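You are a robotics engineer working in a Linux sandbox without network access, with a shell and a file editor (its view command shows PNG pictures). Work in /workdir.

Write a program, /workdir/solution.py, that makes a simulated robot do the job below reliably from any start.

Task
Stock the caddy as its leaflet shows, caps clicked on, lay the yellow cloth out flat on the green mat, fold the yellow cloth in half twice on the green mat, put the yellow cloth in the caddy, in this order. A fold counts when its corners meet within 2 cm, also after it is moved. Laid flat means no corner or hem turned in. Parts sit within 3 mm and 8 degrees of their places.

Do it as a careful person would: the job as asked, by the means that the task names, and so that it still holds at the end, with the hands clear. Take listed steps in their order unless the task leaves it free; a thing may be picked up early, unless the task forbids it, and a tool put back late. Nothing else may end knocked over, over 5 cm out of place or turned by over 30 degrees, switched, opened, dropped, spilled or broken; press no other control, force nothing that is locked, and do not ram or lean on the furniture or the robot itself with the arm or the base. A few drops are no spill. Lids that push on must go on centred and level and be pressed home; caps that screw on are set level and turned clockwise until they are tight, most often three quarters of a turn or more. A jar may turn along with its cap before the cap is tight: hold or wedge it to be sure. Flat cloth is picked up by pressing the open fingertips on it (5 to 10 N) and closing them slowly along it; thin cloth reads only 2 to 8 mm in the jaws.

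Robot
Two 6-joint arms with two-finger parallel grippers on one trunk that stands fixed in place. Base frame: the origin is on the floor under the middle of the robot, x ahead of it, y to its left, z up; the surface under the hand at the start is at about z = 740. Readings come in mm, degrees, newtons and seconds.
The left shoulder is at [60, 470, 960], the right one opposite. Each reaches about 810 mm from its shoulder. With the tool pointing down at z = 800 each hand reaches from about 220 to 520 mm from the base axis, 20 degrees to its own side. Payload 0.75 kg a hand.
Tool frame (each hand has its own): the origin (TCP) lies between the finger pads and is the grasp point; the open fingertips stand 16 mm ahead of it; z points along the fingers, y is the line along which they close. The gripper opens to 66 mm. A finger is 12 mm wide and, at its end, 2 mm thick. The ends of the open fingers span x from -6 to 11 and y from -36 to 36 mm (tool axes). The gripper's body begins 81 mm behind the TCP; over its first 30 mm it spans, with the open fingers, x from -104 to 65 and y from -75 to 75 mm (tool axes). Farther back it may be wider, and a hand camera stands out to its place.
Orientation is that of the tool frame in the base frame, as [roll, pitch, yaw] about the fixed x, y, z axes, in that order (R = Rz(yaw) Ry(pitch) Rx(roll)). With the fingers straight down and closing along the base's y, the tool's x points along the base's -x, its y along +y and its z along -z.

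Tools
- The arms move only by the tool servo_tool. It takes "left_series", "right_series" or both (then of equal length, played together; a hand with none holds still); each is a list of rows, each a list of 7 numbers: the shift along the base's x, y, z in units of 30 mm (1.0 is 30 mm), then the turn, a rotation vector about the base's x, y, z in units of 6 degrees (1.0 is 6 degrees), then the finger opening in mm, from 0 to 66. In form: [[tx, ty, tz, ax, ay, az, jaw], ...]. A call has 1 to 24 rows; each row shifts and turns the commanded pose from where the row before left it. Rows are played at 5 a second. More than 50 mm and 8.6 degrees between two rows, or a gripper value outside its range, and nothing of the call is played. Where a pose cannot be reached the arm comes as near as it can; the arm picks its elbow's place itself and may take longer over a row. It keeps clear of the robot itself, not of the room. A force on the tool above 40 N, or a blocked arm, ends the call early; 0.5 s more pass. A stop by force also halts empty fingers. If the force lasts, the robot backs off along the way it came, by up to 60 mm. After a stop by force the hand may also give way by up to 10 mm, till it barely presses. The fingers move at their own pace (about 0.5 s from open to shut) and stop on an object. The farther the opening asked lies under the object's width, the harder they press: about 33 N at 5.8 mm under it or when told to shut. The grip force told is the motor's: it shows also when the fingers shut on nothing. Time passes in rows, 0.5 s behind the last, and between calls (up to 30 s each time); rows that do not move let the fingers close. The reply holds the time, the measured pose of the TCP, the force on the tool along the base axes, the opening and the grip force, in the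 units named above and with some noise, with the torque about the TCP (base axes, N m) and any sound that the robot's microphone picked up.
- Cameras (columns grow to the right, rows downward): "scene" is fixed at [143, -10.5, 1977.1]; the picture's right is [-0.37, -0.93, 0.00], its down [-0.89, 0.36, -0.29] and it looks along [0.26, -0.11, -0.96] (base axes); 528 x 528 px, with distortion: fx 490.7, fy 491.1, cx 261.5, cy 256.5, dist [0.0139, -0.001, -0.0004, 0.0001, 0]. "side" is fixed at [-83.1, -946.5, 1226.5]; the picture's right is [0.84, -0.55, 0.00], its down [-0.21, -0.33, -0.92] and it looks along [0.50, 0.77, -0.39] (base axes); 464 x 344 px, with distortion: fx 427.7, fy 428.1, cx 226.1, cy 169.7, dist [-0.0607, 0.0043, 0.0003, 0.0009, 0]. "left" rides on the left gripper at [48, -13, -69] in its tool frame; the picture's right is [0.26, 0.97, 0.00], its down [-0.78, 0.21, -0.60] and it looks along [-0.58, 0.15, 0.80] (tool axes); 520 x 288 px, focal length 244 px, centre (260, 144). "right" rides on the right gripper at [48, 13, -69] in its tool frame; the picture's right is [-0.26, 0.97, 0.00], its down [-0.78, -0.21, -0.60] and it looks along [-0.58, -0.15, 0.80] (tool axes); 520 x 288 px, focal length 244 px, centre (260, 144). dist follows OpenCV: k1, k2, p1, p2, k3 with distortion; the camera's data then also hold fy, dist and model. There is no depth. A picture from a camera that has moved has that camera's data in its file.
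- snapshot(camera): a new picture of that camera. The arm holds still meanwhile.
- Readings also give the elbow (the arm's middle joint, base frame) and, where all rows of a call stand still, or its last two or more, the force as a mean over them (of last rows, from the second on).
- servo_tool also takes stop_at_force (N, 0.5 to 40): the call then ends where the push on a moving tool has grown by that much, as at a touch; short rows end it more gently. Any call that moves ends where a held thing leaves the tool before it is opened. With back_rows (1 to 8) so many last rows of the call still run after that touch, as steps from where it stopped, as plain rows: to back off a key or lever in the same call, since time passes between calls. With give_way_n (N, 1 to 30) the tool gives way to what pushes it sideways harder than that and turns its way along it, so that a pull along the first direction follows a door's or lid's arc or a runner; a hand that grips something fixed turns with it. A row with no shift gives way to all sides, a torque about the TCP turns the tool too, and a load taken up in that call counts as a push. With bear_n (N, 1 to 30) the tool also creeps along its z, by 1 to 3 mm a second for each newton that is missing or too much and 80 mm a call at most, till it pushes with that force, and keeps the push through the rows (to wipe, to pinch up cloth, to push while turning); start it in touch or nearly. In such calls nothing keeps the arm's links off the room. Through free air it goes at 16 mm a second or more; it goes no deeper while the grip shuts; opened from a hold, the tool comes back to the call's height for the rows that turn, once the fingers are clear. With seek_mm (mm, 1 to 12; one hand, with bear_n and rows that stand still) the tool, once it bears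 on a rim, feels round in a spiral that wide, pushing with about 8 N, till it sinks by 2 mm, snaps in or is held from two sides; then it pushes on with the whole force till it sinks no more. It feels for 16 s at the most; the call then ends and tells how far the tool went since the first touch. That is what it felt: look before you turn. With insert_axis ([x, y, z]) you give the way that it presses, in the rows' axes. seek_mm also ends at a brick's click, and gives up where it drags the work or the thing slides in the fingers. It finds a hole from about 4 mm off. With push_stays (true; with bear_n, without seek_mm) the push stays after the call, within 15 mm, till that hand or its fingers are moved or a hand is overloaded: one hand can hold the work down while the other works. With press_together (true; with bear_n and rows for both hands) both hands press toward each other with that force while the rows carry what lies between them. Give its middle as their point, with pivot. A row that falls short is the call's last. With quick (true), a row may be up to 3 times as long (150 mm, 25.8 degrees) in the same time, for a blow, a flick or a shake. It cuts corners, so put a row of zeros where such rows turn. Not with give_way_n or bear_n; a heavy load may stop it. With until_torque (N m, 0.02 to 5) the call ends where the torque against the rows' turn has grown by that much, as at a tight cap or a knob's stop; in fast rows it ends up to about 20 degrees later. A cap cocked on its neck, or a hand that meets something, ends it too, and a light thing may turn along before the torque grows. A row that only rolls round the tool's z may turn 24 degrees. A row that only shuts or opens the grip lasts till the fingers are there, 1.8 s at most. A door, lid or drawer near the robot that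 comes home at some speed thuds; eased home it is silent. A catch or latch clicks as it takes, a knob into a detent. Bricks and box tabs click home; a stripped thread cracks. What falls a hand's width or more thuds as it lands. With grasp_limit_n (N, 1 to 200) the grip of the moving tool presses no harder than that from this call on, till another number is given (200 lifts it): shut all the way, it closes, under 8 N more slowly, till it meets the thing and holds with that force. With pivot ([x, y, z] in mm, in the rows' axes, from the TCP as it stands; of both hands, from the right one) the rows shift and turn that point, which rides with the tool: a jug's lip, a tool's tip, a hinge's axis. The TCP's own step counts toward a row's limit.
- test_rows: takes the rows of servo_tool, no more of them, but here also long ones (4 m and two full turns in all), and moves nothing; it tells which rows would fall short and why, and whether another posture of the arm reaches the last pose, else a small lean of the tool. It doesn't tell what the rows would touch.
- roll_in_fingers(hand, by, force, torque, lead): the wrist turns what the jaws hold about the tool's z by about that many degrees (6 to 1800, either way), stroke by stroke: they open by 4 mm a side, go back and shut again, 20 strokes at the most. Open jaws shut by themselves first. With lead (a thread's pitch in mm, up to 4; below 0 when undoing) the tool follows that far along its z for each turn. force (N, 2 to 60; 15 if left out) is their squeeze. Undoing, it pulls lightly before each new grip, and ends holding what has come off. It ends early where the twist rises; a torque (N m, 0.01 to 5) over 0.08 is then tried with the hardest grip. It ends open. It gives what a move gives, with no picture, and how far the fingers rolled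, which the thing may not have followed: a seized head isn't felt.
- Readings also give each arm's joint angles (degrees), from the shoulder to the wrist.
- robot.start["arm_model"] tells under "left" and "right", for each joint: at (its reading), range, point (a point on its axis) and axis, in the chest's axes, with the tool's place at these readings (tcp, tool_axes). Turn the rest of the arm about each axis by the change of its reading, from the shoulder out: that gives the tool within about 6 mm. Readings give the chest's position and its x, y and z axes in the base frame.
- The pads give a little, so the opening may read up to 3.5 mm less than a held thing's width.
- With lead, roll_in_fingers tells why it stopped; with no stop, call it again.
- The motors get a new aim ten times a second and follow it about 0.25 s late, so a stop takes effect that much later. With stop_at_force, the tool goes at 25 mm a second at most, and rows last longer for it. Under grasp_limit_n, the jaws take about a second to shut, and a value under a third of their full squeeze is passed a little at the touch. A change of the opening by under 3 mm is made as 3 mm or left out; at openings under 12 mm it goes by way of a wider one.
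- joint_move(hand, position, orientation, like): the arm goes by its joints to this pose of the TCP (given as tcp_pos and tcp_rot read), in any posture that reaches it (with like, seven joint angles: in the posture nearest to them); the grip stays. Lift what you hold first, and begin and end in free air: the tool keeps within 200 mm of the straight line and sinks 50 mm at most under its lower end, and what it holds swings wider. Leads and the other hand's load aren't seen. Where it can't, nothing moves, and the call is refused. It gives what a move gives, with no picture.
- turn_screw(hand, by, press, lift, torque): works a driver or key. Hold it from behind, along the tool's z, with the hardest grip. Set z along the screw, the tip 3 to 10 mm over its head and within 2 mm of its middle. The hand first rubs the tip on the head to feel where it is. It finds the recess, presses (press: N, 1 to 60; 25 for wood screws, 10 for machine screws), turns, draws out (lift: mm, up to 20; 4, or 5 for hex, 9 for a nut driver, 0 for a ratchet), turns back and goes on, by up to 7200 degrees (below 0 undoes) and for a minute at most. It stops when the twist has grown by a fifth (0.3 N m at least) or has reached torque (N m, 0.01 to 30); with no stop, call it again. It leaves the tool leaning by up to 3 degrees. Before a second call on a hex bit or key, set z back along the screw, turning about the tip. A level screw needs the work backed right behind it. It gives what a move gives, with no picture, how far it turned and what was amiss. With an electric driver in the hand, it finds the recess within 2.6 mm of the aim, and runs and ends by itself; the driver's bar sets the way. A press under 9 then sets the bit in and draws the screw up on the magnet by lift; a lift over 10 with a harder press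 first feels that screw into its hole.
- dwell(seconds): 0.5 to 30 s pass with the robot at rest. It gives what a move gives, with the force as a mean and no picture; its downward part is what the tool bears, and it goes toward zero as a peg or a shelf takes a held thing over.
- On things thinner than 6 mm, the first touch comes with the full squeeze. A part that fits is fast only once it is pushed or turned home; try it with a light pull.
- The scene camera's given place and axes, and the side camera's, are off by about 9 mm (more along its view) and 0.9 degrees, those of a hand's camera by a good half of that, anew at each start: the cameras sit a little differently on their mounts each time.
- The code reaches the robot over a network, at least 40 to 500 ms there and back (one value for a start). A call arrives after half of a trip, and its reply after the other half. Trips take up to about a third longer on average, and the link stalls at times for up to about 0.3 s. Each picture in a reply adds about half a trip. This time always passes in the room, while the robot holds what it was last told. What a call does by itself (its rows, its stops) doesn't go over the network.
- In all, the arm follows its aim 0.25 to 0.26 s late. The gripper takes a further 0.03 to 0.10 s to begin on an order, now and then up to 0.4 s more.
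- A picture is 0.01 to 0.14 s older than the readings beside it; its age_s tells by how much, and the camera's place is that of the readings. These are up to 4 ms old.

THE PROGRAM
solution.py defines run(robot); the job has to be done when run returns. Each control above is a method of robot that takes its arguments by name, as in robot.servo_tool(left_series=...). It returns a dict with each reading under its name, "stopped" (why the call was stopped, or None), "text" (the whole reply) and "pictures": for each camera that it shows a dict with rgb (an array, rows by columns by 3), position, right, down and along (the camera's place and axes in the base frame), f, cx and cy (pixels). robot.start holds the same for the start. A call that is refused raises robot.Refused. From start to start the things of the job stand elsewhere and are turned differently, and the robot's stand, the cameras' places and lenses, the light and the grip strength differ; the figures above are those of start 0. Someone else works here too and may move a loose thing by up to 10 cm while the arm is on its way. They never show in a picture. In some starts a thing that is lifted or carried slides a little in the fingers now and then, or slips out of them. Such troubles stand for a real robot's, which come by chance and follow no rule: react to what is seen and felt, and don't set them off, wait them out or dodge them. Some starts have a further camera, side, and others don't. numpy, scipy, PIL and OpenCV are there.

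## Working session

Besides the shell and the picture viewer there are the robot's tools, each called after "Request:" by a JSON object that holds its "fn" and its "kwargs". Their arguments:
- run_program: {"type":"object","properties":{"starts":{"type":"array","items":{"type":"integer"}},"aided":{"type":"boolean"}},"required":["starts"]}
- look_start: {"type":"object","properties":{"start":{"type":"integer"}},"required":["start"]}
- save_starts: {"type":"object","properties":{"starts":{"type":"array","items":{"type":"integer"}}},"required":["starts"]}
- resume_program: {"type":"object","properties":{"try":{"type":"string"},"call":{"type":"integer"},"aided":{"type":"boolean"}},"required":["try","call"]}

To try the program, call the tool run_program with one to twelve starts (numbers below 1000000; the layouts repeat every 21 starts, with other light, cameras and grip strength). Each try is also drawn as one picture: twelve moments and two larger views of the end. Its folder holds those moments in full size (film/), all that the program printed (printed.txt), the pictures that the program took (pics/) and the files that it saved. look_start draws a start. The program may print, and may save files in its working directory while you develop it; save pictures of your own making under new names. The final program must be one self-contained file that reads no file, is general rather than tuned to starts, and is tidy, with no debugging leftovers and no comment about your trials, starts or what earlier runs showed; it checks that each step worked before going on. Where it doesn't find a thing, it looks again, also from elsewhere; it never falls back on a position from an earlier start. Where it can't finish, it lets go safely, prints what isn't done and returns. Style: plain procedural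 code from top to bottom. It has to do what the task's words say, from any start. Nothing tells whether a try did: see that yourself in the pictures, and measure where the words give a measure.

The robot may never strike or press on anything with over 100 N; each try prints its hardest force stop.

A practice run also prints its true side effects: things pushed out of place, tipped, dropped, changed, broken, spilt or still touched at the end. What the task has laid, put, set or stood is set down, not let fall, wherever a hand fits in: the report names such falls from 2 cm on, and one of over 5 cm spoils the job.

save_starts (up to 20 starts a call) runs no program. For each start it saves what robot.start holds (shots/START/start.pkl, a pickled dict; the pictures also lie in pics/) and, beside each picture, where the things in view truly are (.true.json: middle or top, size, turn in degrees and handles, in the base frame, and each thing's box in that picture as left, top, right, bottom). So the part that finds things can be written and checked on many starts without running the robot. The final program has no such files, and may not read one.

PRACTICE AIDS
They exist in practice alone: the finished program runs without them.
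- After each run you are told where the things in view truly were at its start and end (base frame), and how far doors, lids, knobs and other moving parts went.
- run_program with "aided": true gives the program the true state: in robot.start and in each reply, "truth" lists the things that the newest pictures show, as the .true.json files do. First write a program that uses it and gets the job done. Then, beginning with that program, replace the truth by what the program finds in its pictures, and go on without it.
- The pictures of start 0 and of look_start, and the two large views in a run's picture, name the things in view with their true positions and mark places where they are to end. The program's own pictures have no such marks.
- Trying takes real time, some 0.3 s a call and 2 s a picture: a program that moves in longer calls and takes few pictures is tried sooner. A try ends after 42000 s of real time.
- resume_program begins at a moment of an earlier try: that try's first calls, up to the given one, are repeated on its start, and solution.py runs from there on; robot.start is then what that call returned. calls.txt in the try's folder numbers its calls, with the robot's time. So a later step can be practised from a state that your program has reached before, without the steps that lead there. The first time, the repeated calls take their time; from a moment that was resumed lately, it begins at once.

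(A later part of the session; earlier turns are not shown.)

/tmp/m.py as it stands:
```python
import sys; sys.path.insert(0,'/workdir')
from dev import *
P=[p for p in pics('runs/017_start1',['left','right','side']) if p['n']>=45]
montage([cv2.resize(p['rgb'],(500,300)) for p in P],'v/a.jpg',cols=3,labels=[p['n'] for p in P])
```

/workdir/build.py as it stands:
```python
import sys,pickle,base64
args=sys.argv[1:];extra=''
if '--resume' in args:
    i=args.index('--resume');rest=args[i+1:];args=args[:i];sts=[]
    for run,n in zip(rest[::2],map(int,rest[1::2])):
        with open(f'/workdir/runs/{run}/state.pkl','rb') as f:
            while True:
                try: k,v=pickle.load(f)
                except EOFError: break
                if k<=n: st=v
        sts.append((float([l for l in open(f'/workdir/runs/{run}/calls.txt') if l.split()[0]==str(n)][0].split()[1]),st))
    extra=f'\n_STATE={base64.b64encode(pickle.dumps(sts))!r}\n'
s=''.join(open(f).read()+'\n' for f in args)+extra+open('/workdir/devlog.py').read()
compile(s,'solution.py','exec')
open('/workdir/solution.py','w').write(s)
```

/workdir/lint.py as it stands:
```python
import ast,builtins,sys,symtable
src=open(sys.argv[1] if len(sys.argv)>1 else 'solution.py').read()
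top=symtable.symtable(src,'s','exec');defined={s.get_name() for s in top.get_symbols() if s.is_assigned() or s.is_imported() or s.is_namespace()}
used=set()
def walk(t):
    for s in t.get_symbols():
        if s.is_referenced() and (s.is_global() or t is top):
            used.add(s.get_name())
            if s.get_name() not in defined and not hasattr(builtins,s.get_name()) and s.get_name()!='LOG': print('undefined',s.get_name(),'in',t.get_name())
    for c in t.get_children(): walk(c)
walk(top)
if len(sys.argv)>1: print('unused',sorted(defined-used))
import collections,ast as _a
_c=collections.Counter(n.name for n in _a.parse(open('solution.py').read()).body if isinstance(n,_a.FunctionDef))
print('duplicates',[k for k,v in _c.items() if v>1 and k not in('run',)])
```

View /workdir/v/a.jpg

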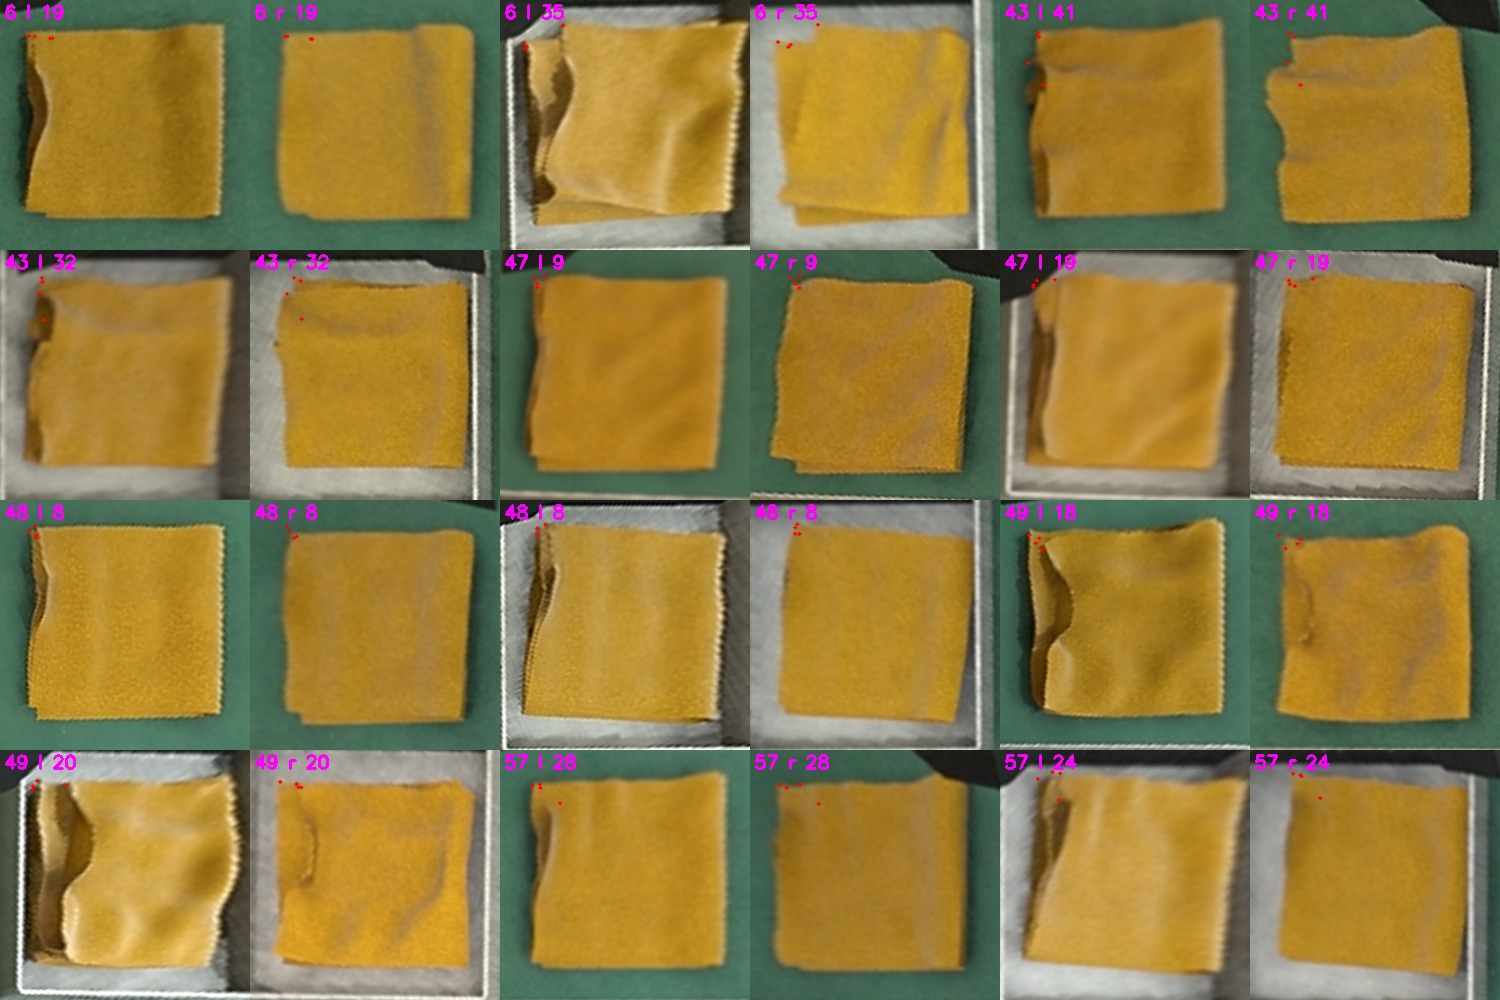

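```bash
cd /workdir && wc -l src/*.py && cat b.sh
```

```text
   264 src/calib.py
    96 src/cam.py
   317 src/cloth.py
   452 src/fold.py
   103 src/kin.py
    39 src/main.py
   175 src/motion.py
   187 src/parts.py
   487 src/stock.py
    44 src/survey.py
  2164 total
#!/bin/sh
# b.sh exp/x.py : library + experiment -> solution.py
cd /workdir; L=""; for m in kin cam motion calib survey parts stock cloth fold main; do [ -f src/$m.py ] && L="$L src/$m.py"; done
python3 build.py $L "$@"
python3 lint.py
```

```bash
cd /workdir && cat src/kin.py src/cam.py
```

```text
import numpy as np
import cv2
from scipy import ndimage
from scipy.optimize import least_squares
from scipy.spatial.transform import Rotation

# Lengths are in mm and angles in degrees. A pose is a pair (position, rotation matrix).

HANDS = ("left", "right")
TABLE = 740.0
UP = np.array([0.0, 0.0, 1.0])
SHOULDER = {"left": np.array([60.0, 470.0, 960.0]), "right": np.array([60.0, -470.0, 960.0])}
UPPER_ARM = np.array([59.55, 0.0, 300.0])
FOREARM = 300.0
HAND_LENGTH = 199.7
FLANGE_TO_TOOL = np.array([[0.0, 0, 1], [0, 1, 0], [-1, 0, 0]])
JOINT_LOW = np.array([-170, -100, 20, -170, -100, -170])
JOINT_HIGH = np.array([170, 67, 172, 170, 122, 170])
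OPEN = 66.0
TIP = 16.0

S = {}  # what the program knows at the moment: readings, commands, calibration, places of things


# ---------------------------------------------------------------- geometry and kinematics

def unit(v):
    return np.asarray(v, float) / max(np.linalg.norm(v), 1e-9)


def wrap(angle):
    return (angle + 180.0) % 360.0 - 180.0


def heading(v):
    return np.degrees(np.arctan2(v[1], v[0]))


def towards(angle):
    return np.array([np.cos(np.radians(angle)), np.sin(np.radians(angle)), 0.0])


def at(xy, z):
    return np.array([xy[0], xy[1], z], float)


def turn(vector):
    return cv2.Rodrigues(np.radians(np.asarray(vector, float)))[0]


def turn_vector(R):
    return Rotation.from_matrix(R).as_rotvec(degrees=True)


def tool_frame(azimuth, lean, roll=0.0):
    """Fingers leaning from straight down towards azimuth; without roll they close along a level line."""
    return turn([0, 0, azimuth]) @ turn([0, -lean, 0]) @ turn([0, 0, roll]) @ np.diag([-1.0, 1, -1])


def chain(hand, q):
    """Axes of the six joints, a point on each, and the tool's pose."""
    R = turn([0, 0, q[0]])
    axes = [UP, R[:, 1], R[:, 1]]
    elbow = SHOULDER[hand] + R @ turn([0, q[1], 0]) @ UPPER_ARM
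    R = R @ turn([0, q[1] + q[2] - 90, 0])
    wrist = elbow + FOREARM * R[:, 0]
    axes.append(R[:, 0])
    R = R @ turn([q[3], 0, 0])
    axes.append(R[:, 1])
    R = R @ turn([0, q[4], 0]) @ turn([q[5], 0, 0])
    axes.append(R[:, 0])
    points = [SHOULDER[hand], SHOULDER[hand], elbow, wrist, wrist, wrist]
    return np.array(axes), np.array(points), (wrist + HAND_LENGTH * R[:, 0], R @ FLANGE_TO_TOOL)


def joints_for(hand, pose, near=None):
    """Joint angles for a pose, elbow up, with the wrist turned nearest to `near`."""
    p, R = pose
    d = p - HAND_LENGTH * R[:, 2] - SHOULDER[hand]
    upper, span = np.linalg.norm(UPPER_ARM), np.linalg.norm(d)
    rise = np.degrees(np.arctan2(d[2], np.hypot(d[0], d[1])))
    at_shoulder = np.degrees(np.arccos(np.clip((upper**2 + span**2 - FOREARM**2) / (2 * upper * span), -1, 1)))
    at_wrist = np.degrees(np.arccos(np.clip((FOREARM**2 + span**2 - upper**2) / (2 * FOREARM * span), -1, 1)))
    q0 = heading(d)
    q1 = np.degrees(np.arctan2(UPPER_ARM[2], UPPER_ARM[0])) - rise - at_shoulder
    q2 = at_wrist - rise + 90 - q1
    M = (turn([0, 0, q0]) @ turn([0, at_wrist - rise, 0])).T @ R @ FLANGE_TO_TOOL.T
    q3, q5 = np.degrees([np.arctan2(M[1, 0], -M[2, 0]), np.arctan2(M[0, 1], M[0, 2])])
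    q4 = np.degrees(np.arccos(np.clip(M[0, 0], -1, 1)))
    options = [np.array([q0, q1, q2, q3, q4, q5]), np.array([q0, q1, q2, q3 + 180, -q4, q5 + 180])]
    if near is None:
        options[1][3:] = wrap(options[1][3:])
        return min(options, key=lambda q: abs(q[3]))
    return min((near + wrap(q - near) for q in options), key=lambda q: np.abs(q - near).sum())


def within_limits(hand, q):
    read = q - S["model"][hand][:6]
    return bool(np.all(read >= JOINT_LOW) and np.all(read <= JOINT_HIGH))


def blend(a, b, s):
    return a[0] + s * (b[0] - a[0]), turn(s * turn_vector(b[1] @ a[1].T)) @ a[1]
# ---------------------------------------------------------------- cameras and outlines

def project(view, points):
    """Pixels (column, row) of points; those behind the camera go far off the picture."""
    c = (points - view["t"]) @ view["R"]
    depth = c[..., 2:]
    xy = np.where(depth > 5, c[..., :2] / np.maximum(depth, 5), 50.0)
    r2 = np.minimum((xy**2).sum(-1, keepdims=True), 1.5)
    return xy * (1 + view["k"][0] * r2 + view["k"][1] * r2**2) * view["f"] + view["centre"]


def rays(view, pixels):
    seen = (np.asarray(pixels, float) - view["centre"]) / view["f"]
    xy = seen
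    for _ in range(4):
        r2 = (xy**2).sum(-1, keepdims=True)
        xy = seen / (1 + view["k"][0] * r2 + view["k"][1] * r2**2)
    d = np.concatenate([xy, np.ones_like(xy[..., :1])], -1) @ view["R"].T
    return d / np.linalg.norm(d, axis=-1, keepdims=True)


def on_plane(view, pixels, z):
    d = rays(view, pixels)
    return view["t"] + d * (z - view["t"][2]) / np.minimum(d[..., 2:], -1e-3)


def sample(image, pixels, outside=0.0, order=1):
    return ndimage.map_coordinates(image, [pixels[..., 1], pixels[..., 0]], order=order, cval=outside)


def raw_view(name, picture):
    """A picture with its camera as the robot reports it."""
    u, _, v = np.linalg.svd(np.array([picture["right"], picture["down"], picture["along"]], float).T)
    return {"name": name, "rgb": picture["rgb"], "R": u @ v, "t": np.array(picture["position"], float),
            "f": np.array([picture["f"], picture.get("fy", picture["f"])], float),
            "centre": np.array([picture["cx"], picture["cy"]]) - 0.5, "k": list(picture.get("dist", [0, 0]))[:2],
            "free": np.ones(picture["rgb"].shape[:2], np.float32)}


def nudged(view, x):
    """The view with its camera turned (x[:3]) and shifted (x[3:6]) in its own axes."""
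    return dict(view, R=view["R"] @ turn(x[:3]), t=view["t"] + view["R"] @ x[3:6])


def line_samples(a, b, outward, step):
    """Rows of (point, tangent, outward direction) along a straight edge."""
    count = max(2, int(np.linalg.norm(b - a) / step))
    points = a + ((np.arange(count) + 0.5) / count)[:, None] * (b - a)
    return np.c_[points, np.tile(np.r_[unit(b - a), outward], (count, 1))]


def box_outline(low, high, eye, step):
    """Samples of those edges of an upright box that form its outline seen from `eye`."""
    ends, out = np.array([low, high], float), []
    for along in range(3):
        i, j = (along + 1) % 3, (along + 2) % 3
        for si in (0, 1):
            for sj in (0, 1):
                if ((eye[i] > ends[si, i]) == si) == ((eye[j] > ends[sj, j]) == sj):
                    continue
                a, outward = ends[0].copy(), np.zeros(3)
                a[i], a[j] = ends[si, i], ends[sj, j]
                outward[i], outward[j] = 2 * si - 1, 2 * sj - 1
                b = a.copy()
                b[along] = ends[1, along]
                out.append(line_samples(a, b, outward, step))
    return np.vstack(out)


def find_edges(view, image, samples, radius, least):
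    """Searches across each sample for the place where `image` rises outwards.

    Returns the pixels found, the outline's normals and which samples found an edge."""
    points = samples[:, :3]
    start = project(view, points)
    along = project(view, points + 0.5 * samples[:, 3:6]) - start
    along /= np.maximum(np.linalg.norm(along, axis=1, keepdims=True), 1e-9)
    normal = along[:, ::-1] * [1, -1]
    normal *= np.sign(((project(view, points + 0.5 * samples[:, 6:9]) - start) * normal).sum(1))[:, None]
    steps = np.arange(-radius - 1, radius + 1.01, 0.5)
    line = start[:, None] + steps[:, None] * normal[:, None]
    profile = sum(sample(image, line + k * along[:, None], np.nan) for k in (-1, 0, 1)) / 3
    free = sample(view["free"], line, order=0)
    rise = np.nan_to_num(profile[:, 2:] - profile[:, :-2]) * free[:, 1:-1]
    steps = steps[1:-1]
    row = np.arange(len(points))
    best = np.clip((rise * np.exp(-0.7 * (steps / radius)**2)).argmax(1), 1, len(steps) - 2)
    before, peak, after = rise[row, best - 1], rise[row, best], rise[row, best + 1]
    offset = steps[best] + 0.5 * np.clip(0.5 * (before - after) / np.minimum(before - 2 * peak + after, -1e-6), -1, 1)
    found = (peak > least) & (free[:, len(steps) // 2 + 1] > 0) & (peak >= before) & (peak >= after)
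    return start + offset[:, None] * normal, normal, found


def edge_errors(view, points, pixels, normals):
    return ((project(view, points) - pixels) * normals).sum(1)
```

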